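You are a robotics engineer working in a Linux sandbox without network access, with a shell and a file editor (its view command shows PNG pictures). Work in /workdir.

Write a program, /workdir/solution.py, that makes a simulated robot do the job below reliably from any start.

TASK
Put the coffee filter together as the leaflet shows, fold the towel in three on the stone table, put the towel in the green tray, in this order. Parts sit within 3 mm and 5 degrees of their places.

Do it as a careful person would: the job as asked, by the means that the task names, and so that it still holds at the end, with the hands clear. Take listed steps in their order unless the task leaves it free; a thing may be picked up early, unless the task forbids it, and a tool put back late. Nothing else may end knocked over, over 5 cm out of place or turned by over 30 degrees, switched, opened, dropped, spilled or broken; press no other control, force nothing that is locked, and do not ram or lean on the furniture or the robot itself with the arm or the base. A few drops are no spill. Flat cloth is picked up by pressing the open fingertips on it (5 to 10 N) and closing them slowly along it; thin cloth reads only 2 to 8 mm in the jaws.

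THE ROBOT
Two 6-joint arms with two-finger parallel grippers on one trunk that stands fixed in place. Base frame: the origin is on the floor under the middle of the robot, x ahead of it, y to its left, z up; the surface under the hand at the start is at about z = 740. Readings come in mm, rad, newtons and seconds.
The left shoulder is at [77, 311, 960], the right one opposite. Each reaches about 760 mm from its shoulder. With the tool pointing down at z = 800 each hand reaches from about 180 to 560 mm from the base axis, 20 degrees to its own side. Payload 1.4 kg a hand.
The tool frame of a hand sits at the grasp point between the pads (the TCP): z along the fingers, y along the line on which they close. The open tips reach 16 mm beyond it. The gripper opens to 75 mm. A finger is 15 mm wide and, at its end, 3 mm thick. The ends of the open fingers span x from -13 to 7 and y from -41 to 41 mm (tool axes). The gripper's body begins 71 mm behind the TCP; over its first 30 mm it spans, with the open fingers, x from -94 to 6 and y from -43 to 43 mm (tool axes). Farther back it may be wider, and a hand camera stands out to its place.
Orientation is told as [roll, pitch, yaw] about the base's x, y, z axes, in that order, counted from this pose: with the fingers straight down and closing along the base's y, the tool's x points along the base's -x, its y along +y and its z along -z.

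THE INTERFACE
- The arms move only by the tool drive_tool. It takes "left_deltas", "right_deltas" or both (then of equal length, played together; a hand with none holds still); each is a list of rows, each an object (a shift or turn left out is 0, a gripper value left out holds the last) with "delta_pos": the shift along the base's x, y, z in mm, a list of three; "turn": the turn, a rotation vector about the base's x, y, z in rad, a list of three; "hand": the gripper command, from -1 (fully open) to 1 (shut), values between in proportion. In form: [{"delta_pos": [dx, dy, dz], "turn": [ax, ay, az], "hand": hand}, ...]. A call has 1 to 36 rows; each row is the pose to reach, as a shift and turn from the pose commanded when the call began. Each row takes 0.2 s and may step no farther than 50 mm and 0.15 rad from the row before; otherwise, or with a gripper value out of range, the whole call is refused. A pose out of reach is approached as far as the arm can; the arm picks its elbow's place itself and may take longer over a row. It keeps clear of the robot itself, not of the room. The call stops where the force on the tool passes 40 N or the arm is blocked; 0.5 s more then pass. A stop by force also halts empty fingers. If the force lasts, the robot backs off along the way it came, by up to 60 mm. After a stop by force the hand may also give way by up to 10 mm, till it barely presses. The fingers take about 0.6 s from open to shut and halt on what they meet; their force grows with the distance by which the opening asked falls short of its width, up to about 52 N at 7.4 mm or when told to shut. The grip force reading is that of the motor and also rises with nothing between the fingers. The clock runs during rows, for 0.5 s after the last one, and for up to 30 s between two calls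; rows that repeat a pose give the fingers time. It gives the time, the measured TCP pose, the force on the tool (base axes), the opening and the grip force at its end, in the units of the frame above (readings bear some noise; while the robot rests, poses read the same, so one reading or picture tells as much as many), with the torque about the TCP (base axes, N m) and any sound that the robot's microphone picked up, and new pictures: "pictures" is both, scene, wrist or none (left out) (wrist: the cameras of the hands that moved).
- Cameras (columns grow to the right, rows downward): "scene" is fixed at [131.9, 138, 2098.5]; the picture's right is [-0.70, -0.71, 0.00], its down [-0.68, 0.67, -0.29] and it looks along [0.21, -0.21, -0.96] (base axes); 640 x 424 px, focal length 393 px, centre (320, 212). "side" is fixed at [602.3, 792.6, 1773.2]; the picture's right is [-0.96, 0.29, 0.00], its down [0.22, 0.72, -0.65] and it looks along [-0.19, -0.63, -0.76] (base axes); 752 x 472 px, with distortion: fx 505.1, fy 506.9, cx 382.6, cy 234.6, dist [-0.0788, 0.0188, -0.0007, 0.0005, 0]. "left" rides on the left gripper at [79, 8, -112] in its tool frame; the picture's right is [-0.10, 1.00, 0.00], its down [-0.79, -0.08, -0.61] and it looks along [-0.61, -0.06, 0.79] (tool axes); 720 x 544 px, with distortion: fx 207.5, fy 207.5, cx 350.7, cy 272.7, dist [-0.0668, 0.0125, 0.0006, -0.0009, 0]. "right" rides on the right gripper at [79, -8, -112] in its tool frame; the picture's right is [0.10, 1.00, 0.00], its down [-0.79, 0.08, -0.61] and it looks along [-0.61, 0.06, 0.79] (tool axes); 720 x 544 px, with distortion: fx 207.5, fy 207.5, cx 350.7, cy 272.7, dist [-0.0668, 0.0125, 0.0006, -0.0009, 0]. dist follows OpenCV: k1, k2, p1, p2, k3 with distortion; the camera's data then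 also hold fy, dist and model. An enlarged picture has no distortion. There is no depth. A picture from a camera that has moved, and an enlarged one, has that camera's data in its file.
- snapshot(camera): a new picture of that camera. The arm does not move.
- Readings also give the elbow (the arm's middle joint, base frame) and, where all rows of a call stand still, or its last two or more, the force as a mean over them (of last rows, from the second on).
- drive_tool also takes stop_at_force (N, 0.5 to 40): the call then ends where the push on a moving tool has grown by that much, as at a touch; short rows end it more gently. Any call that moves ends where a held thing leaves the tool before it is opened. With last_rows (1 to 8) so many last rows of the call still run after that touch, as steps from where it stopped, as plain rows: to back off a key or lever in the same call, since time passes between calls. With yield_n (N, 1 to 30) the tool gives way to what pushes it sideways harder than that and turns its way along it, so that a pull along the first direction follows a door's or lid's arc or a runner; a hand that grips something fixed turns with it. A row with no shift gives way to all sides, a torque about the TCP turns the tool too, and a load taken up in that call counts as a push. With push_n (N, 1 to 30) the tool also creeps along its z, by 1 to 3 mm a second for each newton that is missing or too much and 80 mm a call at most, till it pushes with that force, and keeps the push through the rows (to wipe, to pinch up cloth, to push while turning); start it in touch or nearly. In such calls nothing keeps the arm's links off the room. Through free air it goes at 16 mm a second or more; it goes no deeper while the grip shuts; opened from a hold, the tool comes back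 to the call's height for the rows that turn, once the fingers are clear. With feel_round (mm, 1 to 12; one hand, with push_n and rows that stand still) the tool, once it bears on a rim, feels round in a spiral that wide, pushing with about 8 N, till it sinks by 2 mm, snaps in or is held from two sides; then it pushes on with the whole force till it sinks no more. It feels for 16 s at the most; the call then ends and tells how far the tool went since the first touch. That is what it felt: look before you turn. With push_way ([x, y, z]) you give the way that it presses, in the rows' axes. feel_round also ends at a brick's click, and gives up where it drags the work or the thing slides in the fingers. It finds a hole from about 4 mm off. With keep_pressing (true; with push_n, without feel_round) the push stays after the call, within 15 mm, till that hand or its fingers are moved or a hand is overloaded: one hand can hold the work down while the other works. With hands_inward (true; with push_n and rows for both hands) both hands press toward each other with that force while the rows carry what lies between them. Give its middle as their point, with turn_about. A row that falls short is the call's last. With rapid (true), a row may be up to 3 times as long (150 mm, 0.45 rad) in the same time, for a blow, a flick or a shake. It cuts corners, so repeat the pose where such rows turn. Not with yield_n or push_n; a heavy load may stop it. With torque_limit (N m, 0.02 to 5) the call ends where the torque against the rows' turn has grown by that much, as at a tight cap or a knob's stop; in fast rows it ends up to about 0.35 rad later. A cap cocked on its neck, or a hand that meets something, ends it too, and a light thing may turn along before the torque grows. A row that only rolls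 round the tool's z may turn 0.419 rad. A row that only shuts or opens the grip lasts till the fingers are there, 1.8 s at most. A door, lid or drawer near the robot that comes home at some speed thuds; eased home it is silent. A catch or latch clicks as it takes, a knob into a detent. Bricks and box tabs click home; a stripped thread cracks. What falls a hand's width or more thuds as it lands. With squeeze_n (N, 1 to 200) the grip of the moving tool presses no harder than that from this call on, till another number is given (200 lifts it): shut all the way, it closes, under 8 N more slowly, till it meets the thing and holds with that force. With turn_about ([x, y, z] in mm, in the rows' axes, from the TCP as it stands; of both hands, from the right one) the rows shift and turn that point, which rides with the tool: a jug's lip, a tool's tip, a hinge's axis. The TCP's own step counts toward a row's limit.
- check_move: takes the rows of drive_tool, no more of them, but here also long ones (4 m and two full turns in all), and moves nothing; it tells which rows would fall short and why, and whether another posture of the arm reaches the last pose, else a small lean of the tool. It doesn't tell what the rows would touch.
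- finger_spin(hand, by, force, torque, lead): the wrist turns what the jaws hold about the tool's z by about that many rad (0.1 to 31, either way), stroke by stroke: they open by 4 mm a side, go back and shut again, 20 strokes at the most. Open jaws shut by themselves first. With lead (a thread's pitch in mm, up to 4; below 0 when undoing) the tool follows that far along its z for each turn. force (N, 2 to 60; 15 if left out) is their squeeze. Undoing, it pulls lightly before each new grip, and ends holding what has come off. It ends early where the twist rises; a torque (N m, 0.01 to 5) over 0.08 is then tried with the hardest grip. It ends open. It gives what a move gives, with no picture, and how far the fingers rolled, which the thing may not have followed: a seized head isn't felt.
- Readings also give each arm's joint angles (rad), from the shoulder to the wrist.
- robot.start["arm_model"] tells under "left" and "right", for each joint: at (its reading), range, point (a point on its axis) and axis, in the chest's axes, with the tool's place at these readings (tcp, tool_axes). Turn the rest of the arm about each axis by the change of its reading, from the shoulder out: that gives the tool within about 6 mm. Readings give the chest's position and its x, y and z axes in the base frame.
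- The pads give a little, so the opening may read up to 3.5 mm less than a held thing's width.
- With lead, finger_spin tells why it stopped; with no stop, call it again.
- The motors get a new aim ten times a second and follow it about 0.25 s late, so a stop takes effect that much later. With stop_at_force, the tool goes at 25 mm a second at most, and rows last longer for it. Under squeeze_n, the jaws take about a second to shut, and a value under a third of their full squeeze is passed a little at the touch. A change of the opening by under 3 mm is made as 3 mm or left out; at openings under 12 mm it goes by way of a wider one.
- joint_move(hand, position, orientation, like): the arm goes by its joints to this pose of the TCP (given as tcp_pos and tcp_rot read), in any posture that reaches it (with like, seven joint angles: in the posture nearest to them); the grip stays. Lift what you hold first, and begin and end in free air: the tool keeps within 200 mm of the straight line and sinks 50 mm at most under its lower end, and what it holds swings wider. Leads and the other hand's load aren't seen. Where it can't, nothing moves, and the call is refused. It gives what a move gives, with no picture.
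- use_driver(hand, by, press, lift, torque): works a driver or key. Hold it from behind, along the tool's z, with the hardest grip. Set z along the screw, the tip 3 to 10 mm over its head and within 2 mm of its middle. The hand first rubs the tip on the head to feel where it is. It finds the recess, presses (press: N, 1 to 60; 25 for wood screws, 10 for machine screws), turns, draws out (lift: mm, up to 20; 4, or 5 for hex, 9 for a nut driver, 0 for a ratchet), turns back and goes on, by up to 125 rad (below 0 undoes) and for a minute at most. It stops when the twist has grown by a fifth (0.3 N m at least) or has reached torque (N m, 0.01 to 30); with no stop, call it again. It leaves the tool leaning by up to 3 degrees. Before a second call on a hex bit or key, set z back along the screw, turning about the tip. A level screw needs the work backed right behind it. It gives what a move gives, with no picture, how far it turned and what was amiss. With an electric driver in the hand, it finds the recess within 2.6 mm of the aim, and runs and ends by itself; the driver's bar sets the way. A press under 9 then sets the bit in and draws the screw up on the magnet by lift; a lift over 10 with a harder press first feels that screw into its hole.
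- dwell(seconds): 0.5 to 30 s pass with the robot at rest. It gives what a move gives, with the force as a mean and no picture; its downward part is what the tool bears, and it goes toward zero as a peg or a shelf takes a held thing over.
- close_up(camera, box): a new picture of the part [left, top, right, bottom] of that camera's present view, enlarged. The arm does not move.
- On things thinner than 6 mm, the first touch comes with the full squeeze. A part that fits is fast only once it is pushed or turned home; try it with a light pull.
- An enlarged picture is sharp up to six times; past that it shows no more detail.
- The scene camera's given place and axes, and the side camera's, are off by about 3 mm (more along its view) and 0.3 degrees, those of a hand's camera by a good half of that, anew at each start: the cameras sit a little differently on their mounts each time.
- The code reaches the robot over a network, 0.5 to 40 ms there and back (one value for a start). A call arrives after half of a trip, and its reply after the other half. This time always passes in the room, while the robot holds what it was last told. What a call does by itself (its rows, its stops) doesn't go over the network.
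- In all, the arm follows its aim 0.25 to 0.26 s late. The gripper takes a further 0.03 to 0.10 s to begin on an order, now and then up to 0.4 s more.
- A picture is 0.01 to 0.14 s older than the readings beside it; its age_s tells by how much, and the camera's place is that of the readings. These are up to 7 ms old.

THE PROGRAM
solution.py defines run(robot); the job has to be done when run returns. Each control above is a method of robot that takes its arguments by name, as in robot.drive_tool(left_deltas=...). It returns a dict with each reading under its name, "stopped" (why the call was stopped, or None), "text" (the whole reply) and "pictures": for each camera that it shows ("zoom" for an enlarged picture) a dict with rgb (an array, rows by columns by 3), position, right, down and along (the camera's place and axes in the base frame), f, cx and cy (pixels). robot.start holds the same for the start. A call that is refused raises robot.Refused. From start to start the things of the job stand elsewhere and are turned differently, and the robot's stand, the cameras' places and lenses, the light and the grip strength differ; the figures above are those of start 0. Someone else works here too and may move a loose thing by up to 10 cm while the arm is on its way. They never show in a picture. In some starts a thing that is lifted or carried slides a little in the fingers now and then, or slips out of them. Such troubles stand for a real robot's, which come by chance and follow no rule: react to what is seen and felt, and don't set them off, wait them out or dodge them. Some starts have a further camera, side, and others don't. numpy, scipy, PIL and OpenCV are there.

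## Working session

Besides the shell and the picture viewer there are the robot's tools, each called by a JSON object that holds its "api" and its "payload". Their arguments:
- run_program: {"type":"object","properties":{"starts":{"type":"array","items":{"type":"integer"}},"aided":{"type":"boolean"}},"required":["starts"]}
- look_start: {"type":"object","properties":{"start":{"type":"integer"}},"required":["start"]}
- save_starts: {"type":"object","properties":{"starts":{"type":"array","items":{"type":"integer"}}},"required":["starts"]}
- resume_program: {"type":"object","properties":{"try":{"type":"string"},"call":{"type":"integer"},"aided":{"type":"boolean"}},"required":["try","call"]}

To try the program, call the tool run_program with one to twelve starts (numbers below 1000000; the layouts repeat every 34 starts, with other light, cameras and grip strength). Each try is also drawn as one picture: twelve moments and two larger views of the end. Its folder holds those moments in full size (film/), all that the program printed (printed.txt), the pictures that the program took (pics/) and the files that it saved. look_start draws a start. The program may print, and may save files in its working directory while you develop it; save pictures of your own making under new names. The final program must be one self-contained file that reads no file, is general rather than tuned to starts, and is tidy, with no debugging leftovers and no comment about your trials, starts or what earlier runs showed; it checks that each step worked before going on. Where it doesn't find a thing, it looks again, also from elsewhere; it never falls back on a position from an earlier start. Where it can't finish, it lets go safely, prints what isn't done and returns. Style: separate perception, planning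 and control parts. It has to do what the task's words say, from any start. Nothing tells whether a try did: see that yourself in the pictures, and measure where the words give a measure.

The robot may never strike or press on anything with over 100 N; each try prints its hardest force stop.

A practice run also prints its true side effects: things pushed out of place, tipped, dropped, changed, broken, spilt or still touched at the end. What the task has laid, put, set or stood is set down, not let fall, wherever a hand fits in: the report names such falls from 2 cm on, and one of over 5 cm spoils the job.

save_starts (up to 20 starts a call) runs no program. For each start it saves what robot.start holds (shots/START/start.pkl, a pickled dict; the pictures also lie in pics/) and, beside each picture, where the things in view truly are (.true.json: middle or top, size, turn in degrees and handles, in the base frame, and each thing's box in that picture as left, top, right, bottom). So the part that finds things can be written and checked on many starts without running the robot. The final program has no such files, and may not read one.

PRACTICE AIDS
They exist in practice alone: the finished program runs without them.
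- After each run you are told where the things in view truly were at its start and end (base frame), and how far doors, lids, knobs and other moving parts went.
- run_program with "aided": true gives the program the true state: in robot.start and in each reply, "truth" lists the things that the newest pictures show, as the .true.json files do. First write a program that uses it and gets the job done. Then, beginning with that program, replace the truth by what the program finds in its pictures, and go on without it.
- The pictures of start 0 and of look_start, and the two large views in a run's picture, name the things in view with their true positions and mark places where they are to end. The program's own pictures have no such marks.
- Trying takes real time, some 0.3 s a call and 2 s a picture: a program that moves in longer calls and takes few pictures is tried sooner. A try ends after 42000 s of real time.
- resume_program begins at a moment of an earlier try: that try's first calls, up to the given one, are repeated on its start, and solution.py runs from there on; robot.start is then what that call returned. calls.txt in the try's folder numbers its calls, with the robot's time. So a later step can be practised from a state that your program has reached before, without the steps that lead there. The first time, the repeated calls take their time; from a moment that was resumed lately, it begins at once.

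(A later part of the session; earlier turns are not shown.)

View /workdir/dev/m.png

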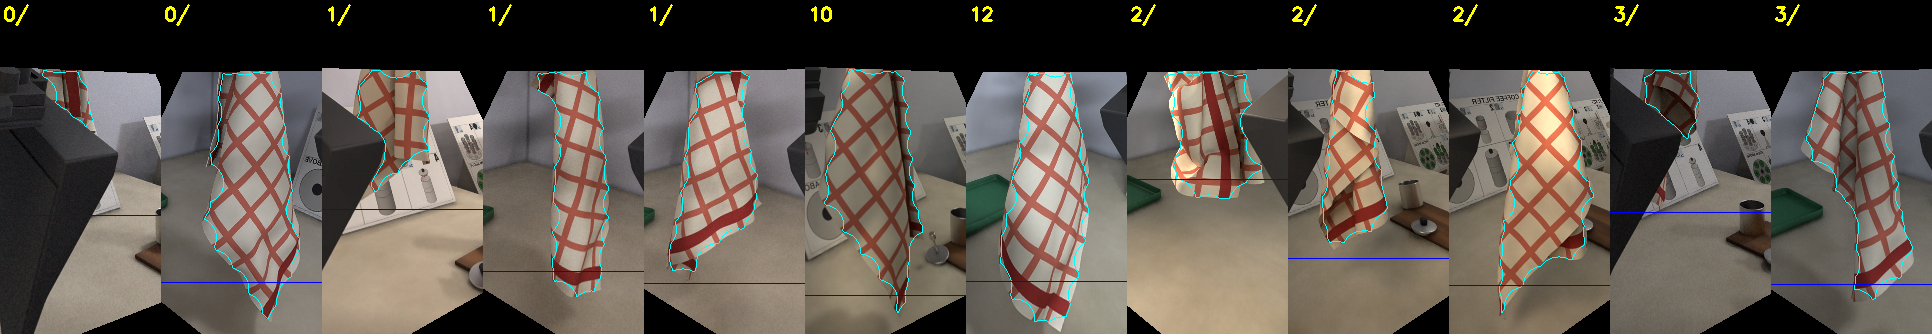

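```bash
cd /workdir && cat src/l_filter_job.py dev/fl.py dev/e13.py; ls src
```

```text
# ======================================================================== the job: the filter

def best_worth(row):
    return max(map(by_worth, row.values()), default=-np.inf)


class FilterJob:
    """Stack the chamber on the cup, lower the plunger into it and put the lid on."""

    ORDER = (CUP, CHAMBER, PLUNGER, LID)
    TOPS = (None, CUP, CHAMBER, CHAMBER, LID)

    def __init__(self, bench):
        self.bench, self.rig = bench, bench.rig
        self.planner = FilterPlanner(self.rig.arms, bench.slab("tray"), bench.slab("board"))
        self.arm = self.planner.arm
        self.side = self.arm.side
        self.loose, self.cup, self.built, self.sited = {}, None, 0, False

    def run(self):
        for _ in range(14):
            if not self.loose:
                self.survey()
            if self.built < 4 and not self.advance():
                self.loose = {}
            if self.built == 4:
                self.bench.posts = [self.top().post()]
                return
        raise Failure(f"the {self.ORDER[self.built].name} does not go into its place")

    def advance(self):
        """Bring the next part to its place, or nearer to it; tells whether all is still known."""
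        planner, part = self.planner, self.loose[self.ORDER[self.built]]
        others = self.others(part.kind)
        if part.kind is CUP:
            fit_to_build = planner.can_build(part, others)
            limit = np.inf if not fit_to_build else -1 if self.sited else planner.drawback(part) - 25
            move = self.relocation(part, lambda spot: planner.drawback(spot) < limit and planner.can_build(spot, others))
            if move or not fit_to_build:
                self.sited = True
                return self.relocate(part, move)
            self.book(part)
            return True
        goal = seated(part.kind, self.cup)
        attitudes = self.grasp(part, goal)
        if attitudes is None:
            return self.relocate(part, self.relocation(part, lambda spot: len(planner.grasps(spot, goal, others)) > 8))
        return self.add(part, *attitudes)

    # ---- what stands where

    def top(self):
        return seated(self.TOPS[self.built], self.cup)

    def others(self, kind):
        return [part for part in self.loose.values() if part.kind is not kind] + ([self.top()] if self.built else [])

    def safe_z(self):
        return max([part.post()[3] for part in self.others(None)] + [BOARD_Z + CHAMBER.height + 8]) + 22

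    def restack(self, top):
        """Take the place of the whole stack from that of its top part."""
        self.cup = Part(CUP, top.point(CUP.level - top.kind.seat), top.axis)

    def book(self, top):
        self.loose.pop(self.ORDER[self.built], None)
        self.built += 1
        self.restack(top)

    def look(self, middle, radius):
        return Sight(self.rig.close_up(self.side, around(middle, radius)), self.bench.table_colours[self.side])

    def look_at(self, part, reach):
        return self.look(part.centre, part.kind.radius + reach + 12).track(part, reach, 4.0, 0.1)

    def viewpoints(self, point, count):
        """Take the hand to one place after another from which it sees a point."""
        for route in itertools.islice(self.planner.look_routes(point, self.safe_z() + 25, self.others(None)), count):
            if self.rig.play(route.paths({self.side: FULL_OPENING})):
                yield

    def sightings(self):
        """Rays to round steel faces: from the scene camera, then from the hand at several places."""
        board, colours = self.planner.board, self.bench.table_colours
        self.bench.park()
        sight = Sight(self.rig.close_up("scene", around(at(board.middle, BOARD_Z), 250)), colours["scene"])
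        yield sight.view.position, sight.discs(board.middle)
        for along in (-110, 0, 110):
            for _ in self.viewpoints(at(board.point(along, 0), BOARD_Z + 70), 1):
                sight = Sight(self.rig.picture(self.side), colours[self.side])
                yield sight.view.position, sight.discs(board.middle)

    def identify(self, eye, ray, roles):
        """For each role (a kind and the height of its foot), the worth and the fit of the round face on a ray."""
        guesses = [Part(kind, eye + ray * (BOARD_Z - 2 + foot + kind.level - eye[2]) / ray[2]) for kind, foot in roles]
        middle = np.mean([guess.centre for guess in guesses], axis=0)
        rows = []
        for _ in self.viewpoints(middle, 3):
            sight = self.look(middle, 80)
            fits = [sight.track(guess, 11.0, 8.0, 0.25) for guess in guesses]
            rows.append({role: (self.planner.likeness(part, role[1]), part) for role, part in zip(roles, fits)})
            if best_worth(rows[-1]) > 0.6 or len(rows) > 1 and max(part.seen for part in fits) < 0.15:
                break
        return max(rows, key=best_worth, default={})

    def roles(self, built):
        """What is to be seen when so many parts are in place: the loose ones and the top of the stack."""
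        top = [(self.TOPS[built], self.TOPS[built].seat)] if built else []
        return [(kind, 0.0) for kind in self.ORDER[built:]] + top

    def survey(self):
        """Find the loose parts and the stack, on which the next part may have come to lie."""
        states = [self.built, self.built + 1] if self.built > 1 else [0, 2] if self.built else [0]
        roles, rows = list(dict.fromkeys(role for built in states for role in self.roles(built))), []
        for eye, rays in self.sightings():
            for ray in rays:
                if any(norm(np.cross(max(row.values(), key=by_worth)[1].centre - eye, ray)) < 22 for row in rows):
                    continue
                row = self.identify(eye, ray, roles)
                if best_worth(row) > 0.3:
                    rows.append(row)
                    if self.adopt(states[0], rows):
                        return
            if self.adopt(states[-1], rows):
                return
        raise Failure("a part of the filter is not to be found upright")

    def adopt(self, built, rows):
        """Take it that so many parts are in place, if the faces found bear that out."""
        roles = self.roles(built)
        choices = [[row[role] for row, role in zip(order, roles)] for order in itertools.permutations(rows, len(roles))]
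        best = max(choices, key=lambda choice: sum(map(by_worth, choice)), default=None)
        if best is None or min(map(by_worth, best)) < 0.2:
            return False
        parts = [part for _, part in best]
        if built > self.built and not self.in_place(self.ORDER[built - 1], parts[-1]):
            if self.ORDER[built - 1] is PLUNGER:
                return False
            self.loose, self.cup = {part.kind: part for part in parts}, self.planner.standing(CUP, parts[-1].point(0))
            return True
        self.loose, self.built = {part.kind: part for part in parts[:4 - built]}, built
        if built:
            self.restack(parts[-1])
        return True

    def in_place(self, kind, top):
        """Whether the part just added sits right, judged by a fit to the top of the stack."""
        ground = max(self.planner.standing(CUP, top.centre).point(0)[2], self.cup.point(0)[2])
        slant = min(top.tilt, norm(top.axis - self.cup.axis))
        if top.seen < 0.5 or slant > 0.06 or top.point(-top.kind.seat)[2] > ground + 5:
            return False
        if kind is not PLUNGER:
            return True
        plunger = Part(PLUNGER, top.point(PLUNGER.seat + PLUNGER.level - CHAMBER.seat), top.axis)
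        return any(self.look(top.centre, 45).shows_knob(plunger) for _ in self.viewpoints(top.centre, 2))

    # ---- handling

    def pad(self):
        position, axes = self.arm.pose
        return position + axes @ PAD

    def placed(self, held):
        position, axes = self.arm.pose
        return held.moved(axes, position)

    def gripped(self, part):
        position, axes = self.arm.pose
        return part.moved(axes.T, -axes.T @ position)

    def holding(self, kind):
        return abs(self.arm.opening - kind.grip_width + 1.5) < 4

    def travel(self, position, axes, hanging, opening=None):
        """Go over all parts to a pose, with something that hangs this far below the TCP."""
        z = self.safe_z() + hanging
        start, first_axes = self.arm.aim
        poses = [(at(start, max(z, start[2])), first_axes), (at(position, max(z, position[2])), axes, opening),
                 (position, axes)]
        return self.rig.play({self.side: through(self.arm.aim, poses)})

    def pick(self, part, axes):
        """Take a part and lift it; gives it in the tool's frame, or None."""
        kind, rig, side = part.kind, self.rig, self.side
        self.travel(part.point(kind.height + 22) - axes @ PAD, axes, 20, jaw_width(kind))
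        found = self.look_at(part, 9.0)
        if found.seen < 0.5:
            rig.shift(side, (self.safe_z() + 25 - self.pad()[2]) * UP)
            fits = (self.look_at(part, 9.0) for _ in self.viewpoints(part.centre, 2))
            found = next((other for other in fits if other.seen >= 0.5), None)
            if found is None:
                return None
            self.travel(found.point(kind.height + 22) - axes @ PAD, axes, 20, jaw_width(kind))
        rig.nudge(side, PAD, found.point(kind.height + 22), 1.5)
        rig.shift(side, found.point(kind.grip_level) - self.pad(), stop_at_force=12.0)
        rig.nudge(side, PAD, found.point(kind.grip_level), 1.2, 3)
        held = self.gripped(found)
        rig.stand({side: [0.0]}, squeeze_n=20.0)
        rig.stand({side: [0.0] * 2}, squeeze_n=45.0)
        rig.shift(side, 20 * found.axis)
        held = self.in_hand(held, 5.0)
        if held is None:
            self.release(kind)
        return held

    def in_hand(self, held, reach, sight=None):
        """The held part anew in the tool's frame, or None if the hand has lost it."""
        if not self.holding(held.kind):
            return None
        part = self.placed(held)
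        found = (sight or self.look(part.centre, 50)).track(part, reach, reach, reach / 30, bore=held.kind in TUBES)
        return self.gripped(found) if found.seen > 0.35 else held

    def release(self, kind):
        """Open the fingers and draw them up, clear of all parts."""
        self.rig.stand({self.side: [20.0 if kind is PLUNGER else jaw_width(kind)] * 2})
        self.rig.shift(self.side, max(self.safe_z() + 12 - self.pad()[2], 30) * UP)

    def set_down(self, held, axes, goal):
        """Stand the held part on a free spot; tells whether it stands there."""
        axes = turn_onto(axes @ held.axis, UP) @ axes
        position = goal.point(14) - axes @ held.point(0)
        if norm(goal.centre - self.placed(held).centre) > 70:
            self.travel(position, axes, held.kind.grip_level + 12)
        else:
            self.rig.move(self.side, position, axes, step=15.0)
        if self.holding(held.kind):
            self.rig.nudge(self.side, held.point(0), goal.point(10), 2.0)
            self.rig.shift(self.side, -13 * UP, stop_at_force=10.0)
        self.release(held.kind)
        self.loose[held.kind] = self.look_at(goal, 8.0)
        return self.loose[held.kind].seen > 0.5

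    def grasp(self, part, goal):
        """The best attitudes for taking a part to its goal that the robot itself finds free, or None."""
        for take, give in self.planner.grasps(part, goal, self.others(part.kind))[:30]:
            grip = part.point(part.kind.grip_level - 3) - take @ PAD
            if self.rig.is_clear({self.side: [(at(grip, SAFE_Z), take, None), (grip, take, None)]}):
                return take, give
        return None

    def relocation(self, part, suits):
        """The first spot that suits a part, with the attitudes that take it there, or None."""
        spots = filter(suits, self.planner.spots(part, self.others(part.kind)))
        for spot in itertools.islice(spots, 0, 40, 4):
            attitudes = self.grasp(part, spot)
            if attitudes:
                return spot, *attitudes
        return None

    def relocate(self, part, move):
        if move is None:
            raise Failure(f"the hand cannot bring the {part.kind.name} to a good place")
        spot, take, give = move
        held = self.pick(part, take)
        return held is not None and self.set_down(held, give, spot)

    def hover(self, held, axes, under, offset):
        """Bring the held part's foot to this offset from the stack's rim, and fit both anew.

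        None stands for a part that is lost from the hand or from sight.
        """
        far = offset[2] > 15
        leeway = (9.0, 2.0, 0.01, 1.4) if far else (2.5, 0.7, 0.01, 1.1) if offset[2] > 0 else (3.0, 2.0, 0.03, 2.2)
        self.rig.move(self.side, under.centre + offset - axes @ held.point(0), axes, step=15.0)
        for _ in range(3):
            self.rig.nudge(self.side, held.point(0), under.centre + offset, 2.5 if far else 0.9)
            if not self.holding(held.kind):
                return None, under
            rise = max(offset[2] + held.kind.level, 0) / 2
            sight = self.look(under.centre + rise * UP, 44 + rise / 2)
            if far or held.kind is CHAMBER:
                held = self.in_hand(held, 4.0, sight)
            under = sight.track(under, *leeway)
            if under.seen < 0.4:
                return held, None
            if far or norm((self.placed(held).point(0) - under.centre - offset)[:2]) < 1.0:
                break
        return held, under

    def slip_on(self, held, axes, under):
        """Lean the chamber or the lid, dip its low edge into the rim, sweep that to the wall and lower it."""
        out, up = unit(at(-axes[:2, 0], 0)), under.axis
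        held, under = self.hover(held, rotation(0.09 * np.cross(UP, out)) @ axes, under, 6 * up - 4.5 * out)
        if held is not None and under is not None:
            for depth, ahead, tries in ((0.3, -4.5, 2), (1.0, 2.5, 4), (5.5, 2.5, 2)):
                self.rig.nudge(self.side, held.point(0), under.centre - depth * up + ahead * out, 1.3, tries)
            held = self.in_hand(held, 3.0)
        return held, under

    def lower_into(self, held, axes, under):
        """Lower the plunger down the middle of the chamber till it is just over the floor."""
        held, under = self.hover(held, axes, under, 5 * under.axis)
        if held is not None and under is not None:
            floor = (PLUNGER.seat - CHAMBER.seat - CHAMBER.height) * under.axis
            self.rig.nudge(self.side, held.point(0), under.centre - 7 * under.axis, 1.5, 2)
            for depth in (0.5, 0.85, 0.85):
                way = under.centre + depth * floor - self.placed(held).point(0)
                if way[2] < -3:
                    self.rig.shift(self.side, way, stop_at_force=12.0)
            if (self.placed(held).point(0) - under.centre - floor)[2] < 15:
                held, found = self.hover(held, self.arm.aim[1], under, floor + 4 * under.axis)
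                under = found or under
        return held, under

    def add(self, part, take, give):
        """Take a loose part and seat it on the stack; tells whether all is still known."""
        kind, held, under = part.kind, self.pick(part, take), self.top()
        if held is None:
            return False
        del self.loose[kind]
        self.travel(under.centre + 28 * UP - give @ held.point(0), give, kind.grip_level + 12)
        for attempt in range(5):
            held, under = self.hover(held, turn_onto(give @ held.axis, under.axis) @ give, under, 28 * UP)
            if held is None or under is None:
                break
            self.restack(under)
            if self.built == 1 and attempt and not self.planner.stands_firm(self.cup):
                break
            insert = self.lower_into if kind is PLUNGER else self.slip_on
            held, under = insert(held, turn_onto(give @ held.axis, under.axis) @ give, under)
            if held is None or under is None:
                break
            self.restack(under)
            error = self.placed(held).point(0) - seated(kind, self.cup).point(0)
            ahead = error[:2] @ unit(-give[:2, 0])
            if error[2] < 8 if kind is PLUNGER else error[2] < 4.5 + attempt / 2 and ahead > -1:
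                return self.leave(kind)
            self.rig.shift(self.side, (under.centre[2] + 20 - self.placed(held).point(0)[2]) * UP)
        if self.holding(kind):
            self.rig.shift(self.side, 25 * UP)
            self.set_down(held, take, self.planner.spots(part, self.others(kind))[0])
        else:
            self.release(kind)
        return False

    def leave(self, kind):
        """Let go of a part on the stack and see how it sits; one that sits badly counts as loose again."""
        self.release(kind)
        top = self.look_at(seated(self.TOPS[self.built + 1], self.cup), 9.0)
        if self.in_place(kind, top):
            self.book(top)
            return True
        self.loose[kind] = top
        return top.seen > 0.5 and kind is not PLUNGER
TN={'cup':'plain filter cup','chamber':'pierced filter chamber','plunger':'filter plunger','lid':'filter lid'}
_track=Sight.track; FD={'ims':{},'J':None}
def track(self,guess,*a,**kw):
    p=_track(self,guess,*a,**kw); J=FD['J']; spy=J.rig.robot; n=spy.n; view=self.view
    if n not in FD['ims']: FD['ims']={n:np.clip(view.rgb*1.4,0,255).astype(np.uint8),'k':0}; FD['rec']=[]
    im=FD['ims'][n]; k=FD['ims']['k']; FD['ims']['k']+=1
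    for q,col in ((guess,(255,255,0)),(p,(0,255,0) if p.seen>.3 else (255,0,0))):
        R=turn_onto(UP,q.axis)
        for u in view.project(q.centre+at(heading(np.arange(0,6.28,.2))*q.kind.radius,0)@R.T): cv2.circle(im,(int(u[0]),int(u[1])),2,col,-1)
    cv2.putText(im,'%d #%d %s %.2f t%.1f'%(start_no(),n,p.kind.name,p.seen,np.degrees(p.tilt)),(5,58+28*k),0,.9,(255,255,255),2); cv2.imwrite('p_%03d.jpg'%n,im[...,::-1])
    t=spy.truth.get(TN[p.kind.name]); e=p.point(p.kind.height/2)-t['centre']-toff(J.bench) if t else None
    if p.seen>.25 or a[0]<10: print('TRACK #%d'%n,p.kind.name,'seen %.2f'%p.seen,'moved',p.centre-guess.centre,'tilt %.1f/%s'%(np.degrees(p.tilt),t and t['tilt']),'err',e)
    FD['rec'].append((guess,a,p))
    if FD.get('save'): pickle.dump((view,J.bench.table_colours[J.side],FD['rec'],dict(spy.truth),toff(J.bench),J.arm.pose),open('p_%03d.pkl'%n,'wb'))
    return p
Sight.track=track
def note(J,tag,x=0,side=False):
    T=J.rig.robot.truth
    if not T: return
    c=np.array(T[TN['cup']]['centre']); 
    if side: side_view(J.rig.robot,c+[0,0,60],70); cv2.imwrite('s_%03d.png'%J.rig.robot.n,J.rig.robot.last['pictures']['zoom']['rgb'][...,::-1])
    else: J.rig.robot.snapshot(camera=J.side)
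    c=np.array(T[TN['cup']]['centre'])
    print('NOTE #%d'%J.rig.robot.n,tag,np.round(x,1),{n[:3]:((np.array(T[TN[n]]['centre'])-c).astype(int).tolist(),T[TN[n]]['tilt']) for n in TN if n!='cup' and TN[n] in T and norm((np.array(T[TN[n]]['centre'])-c)[:2])<30},'cup',c,T[TN['cup']]['tilt'])
def logged(cls,name):
    f=getattr(cls,name)
    def g(s,*a,**k):
        r=f(s,*a,**k); print('STEP',name,[getattr(getattr(x,'kind',x),'name','') for x in a[:1]],r if isinstance(r,(bool,np.bool_)) else '','built',s.built,[k.name for k in s.loose]); return r
    setattr(cls,name,g)
for _n in ('survey','add','relocate','leave','in_place'): logged(FilterJob,_n)
_knob=Sight.shows_knob
def shows_knob(self,p):
    r=_knob(self,p); n=FD['J'].rig.robot.n; pickle.dump((self.view,FD['J'].bench.table_colours[FD['J'].side],p),open('k_%03d.pkl'%n,'wb')); print('STEP knob',r); return r
Sight.shows_knob=shows_knob
for _n in ('slip_on','lower_into'):
    def _w(f,n=_n):
        def g(J,*a):
            h,u=f(J,*a)
            note(J,n,-99 if h is None or u is None else (J.placed(h).point(0)-u.point(h.kind.seat-u.kind.seat))); return h,u
        return g
    setattr(FilterJob,_n,_w(getattr(FilterJob,_n)))
def run(robot):
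    B=begin(robot); J=FilterJob(B); FD['J']=J
    J.run(); note(J,"END")
    B.park(); checkpoint(B,B.rig,'filter')
a_head.py
b_geometry.py
d_room.py
dd_parts.py
e_towel.py
f_plan.py
fa_plan_filter.py
fb_plan_towel.py
g_control.py
h_job.py
k_cloth.py
l_filter_job.py
m_towel_job.py
```

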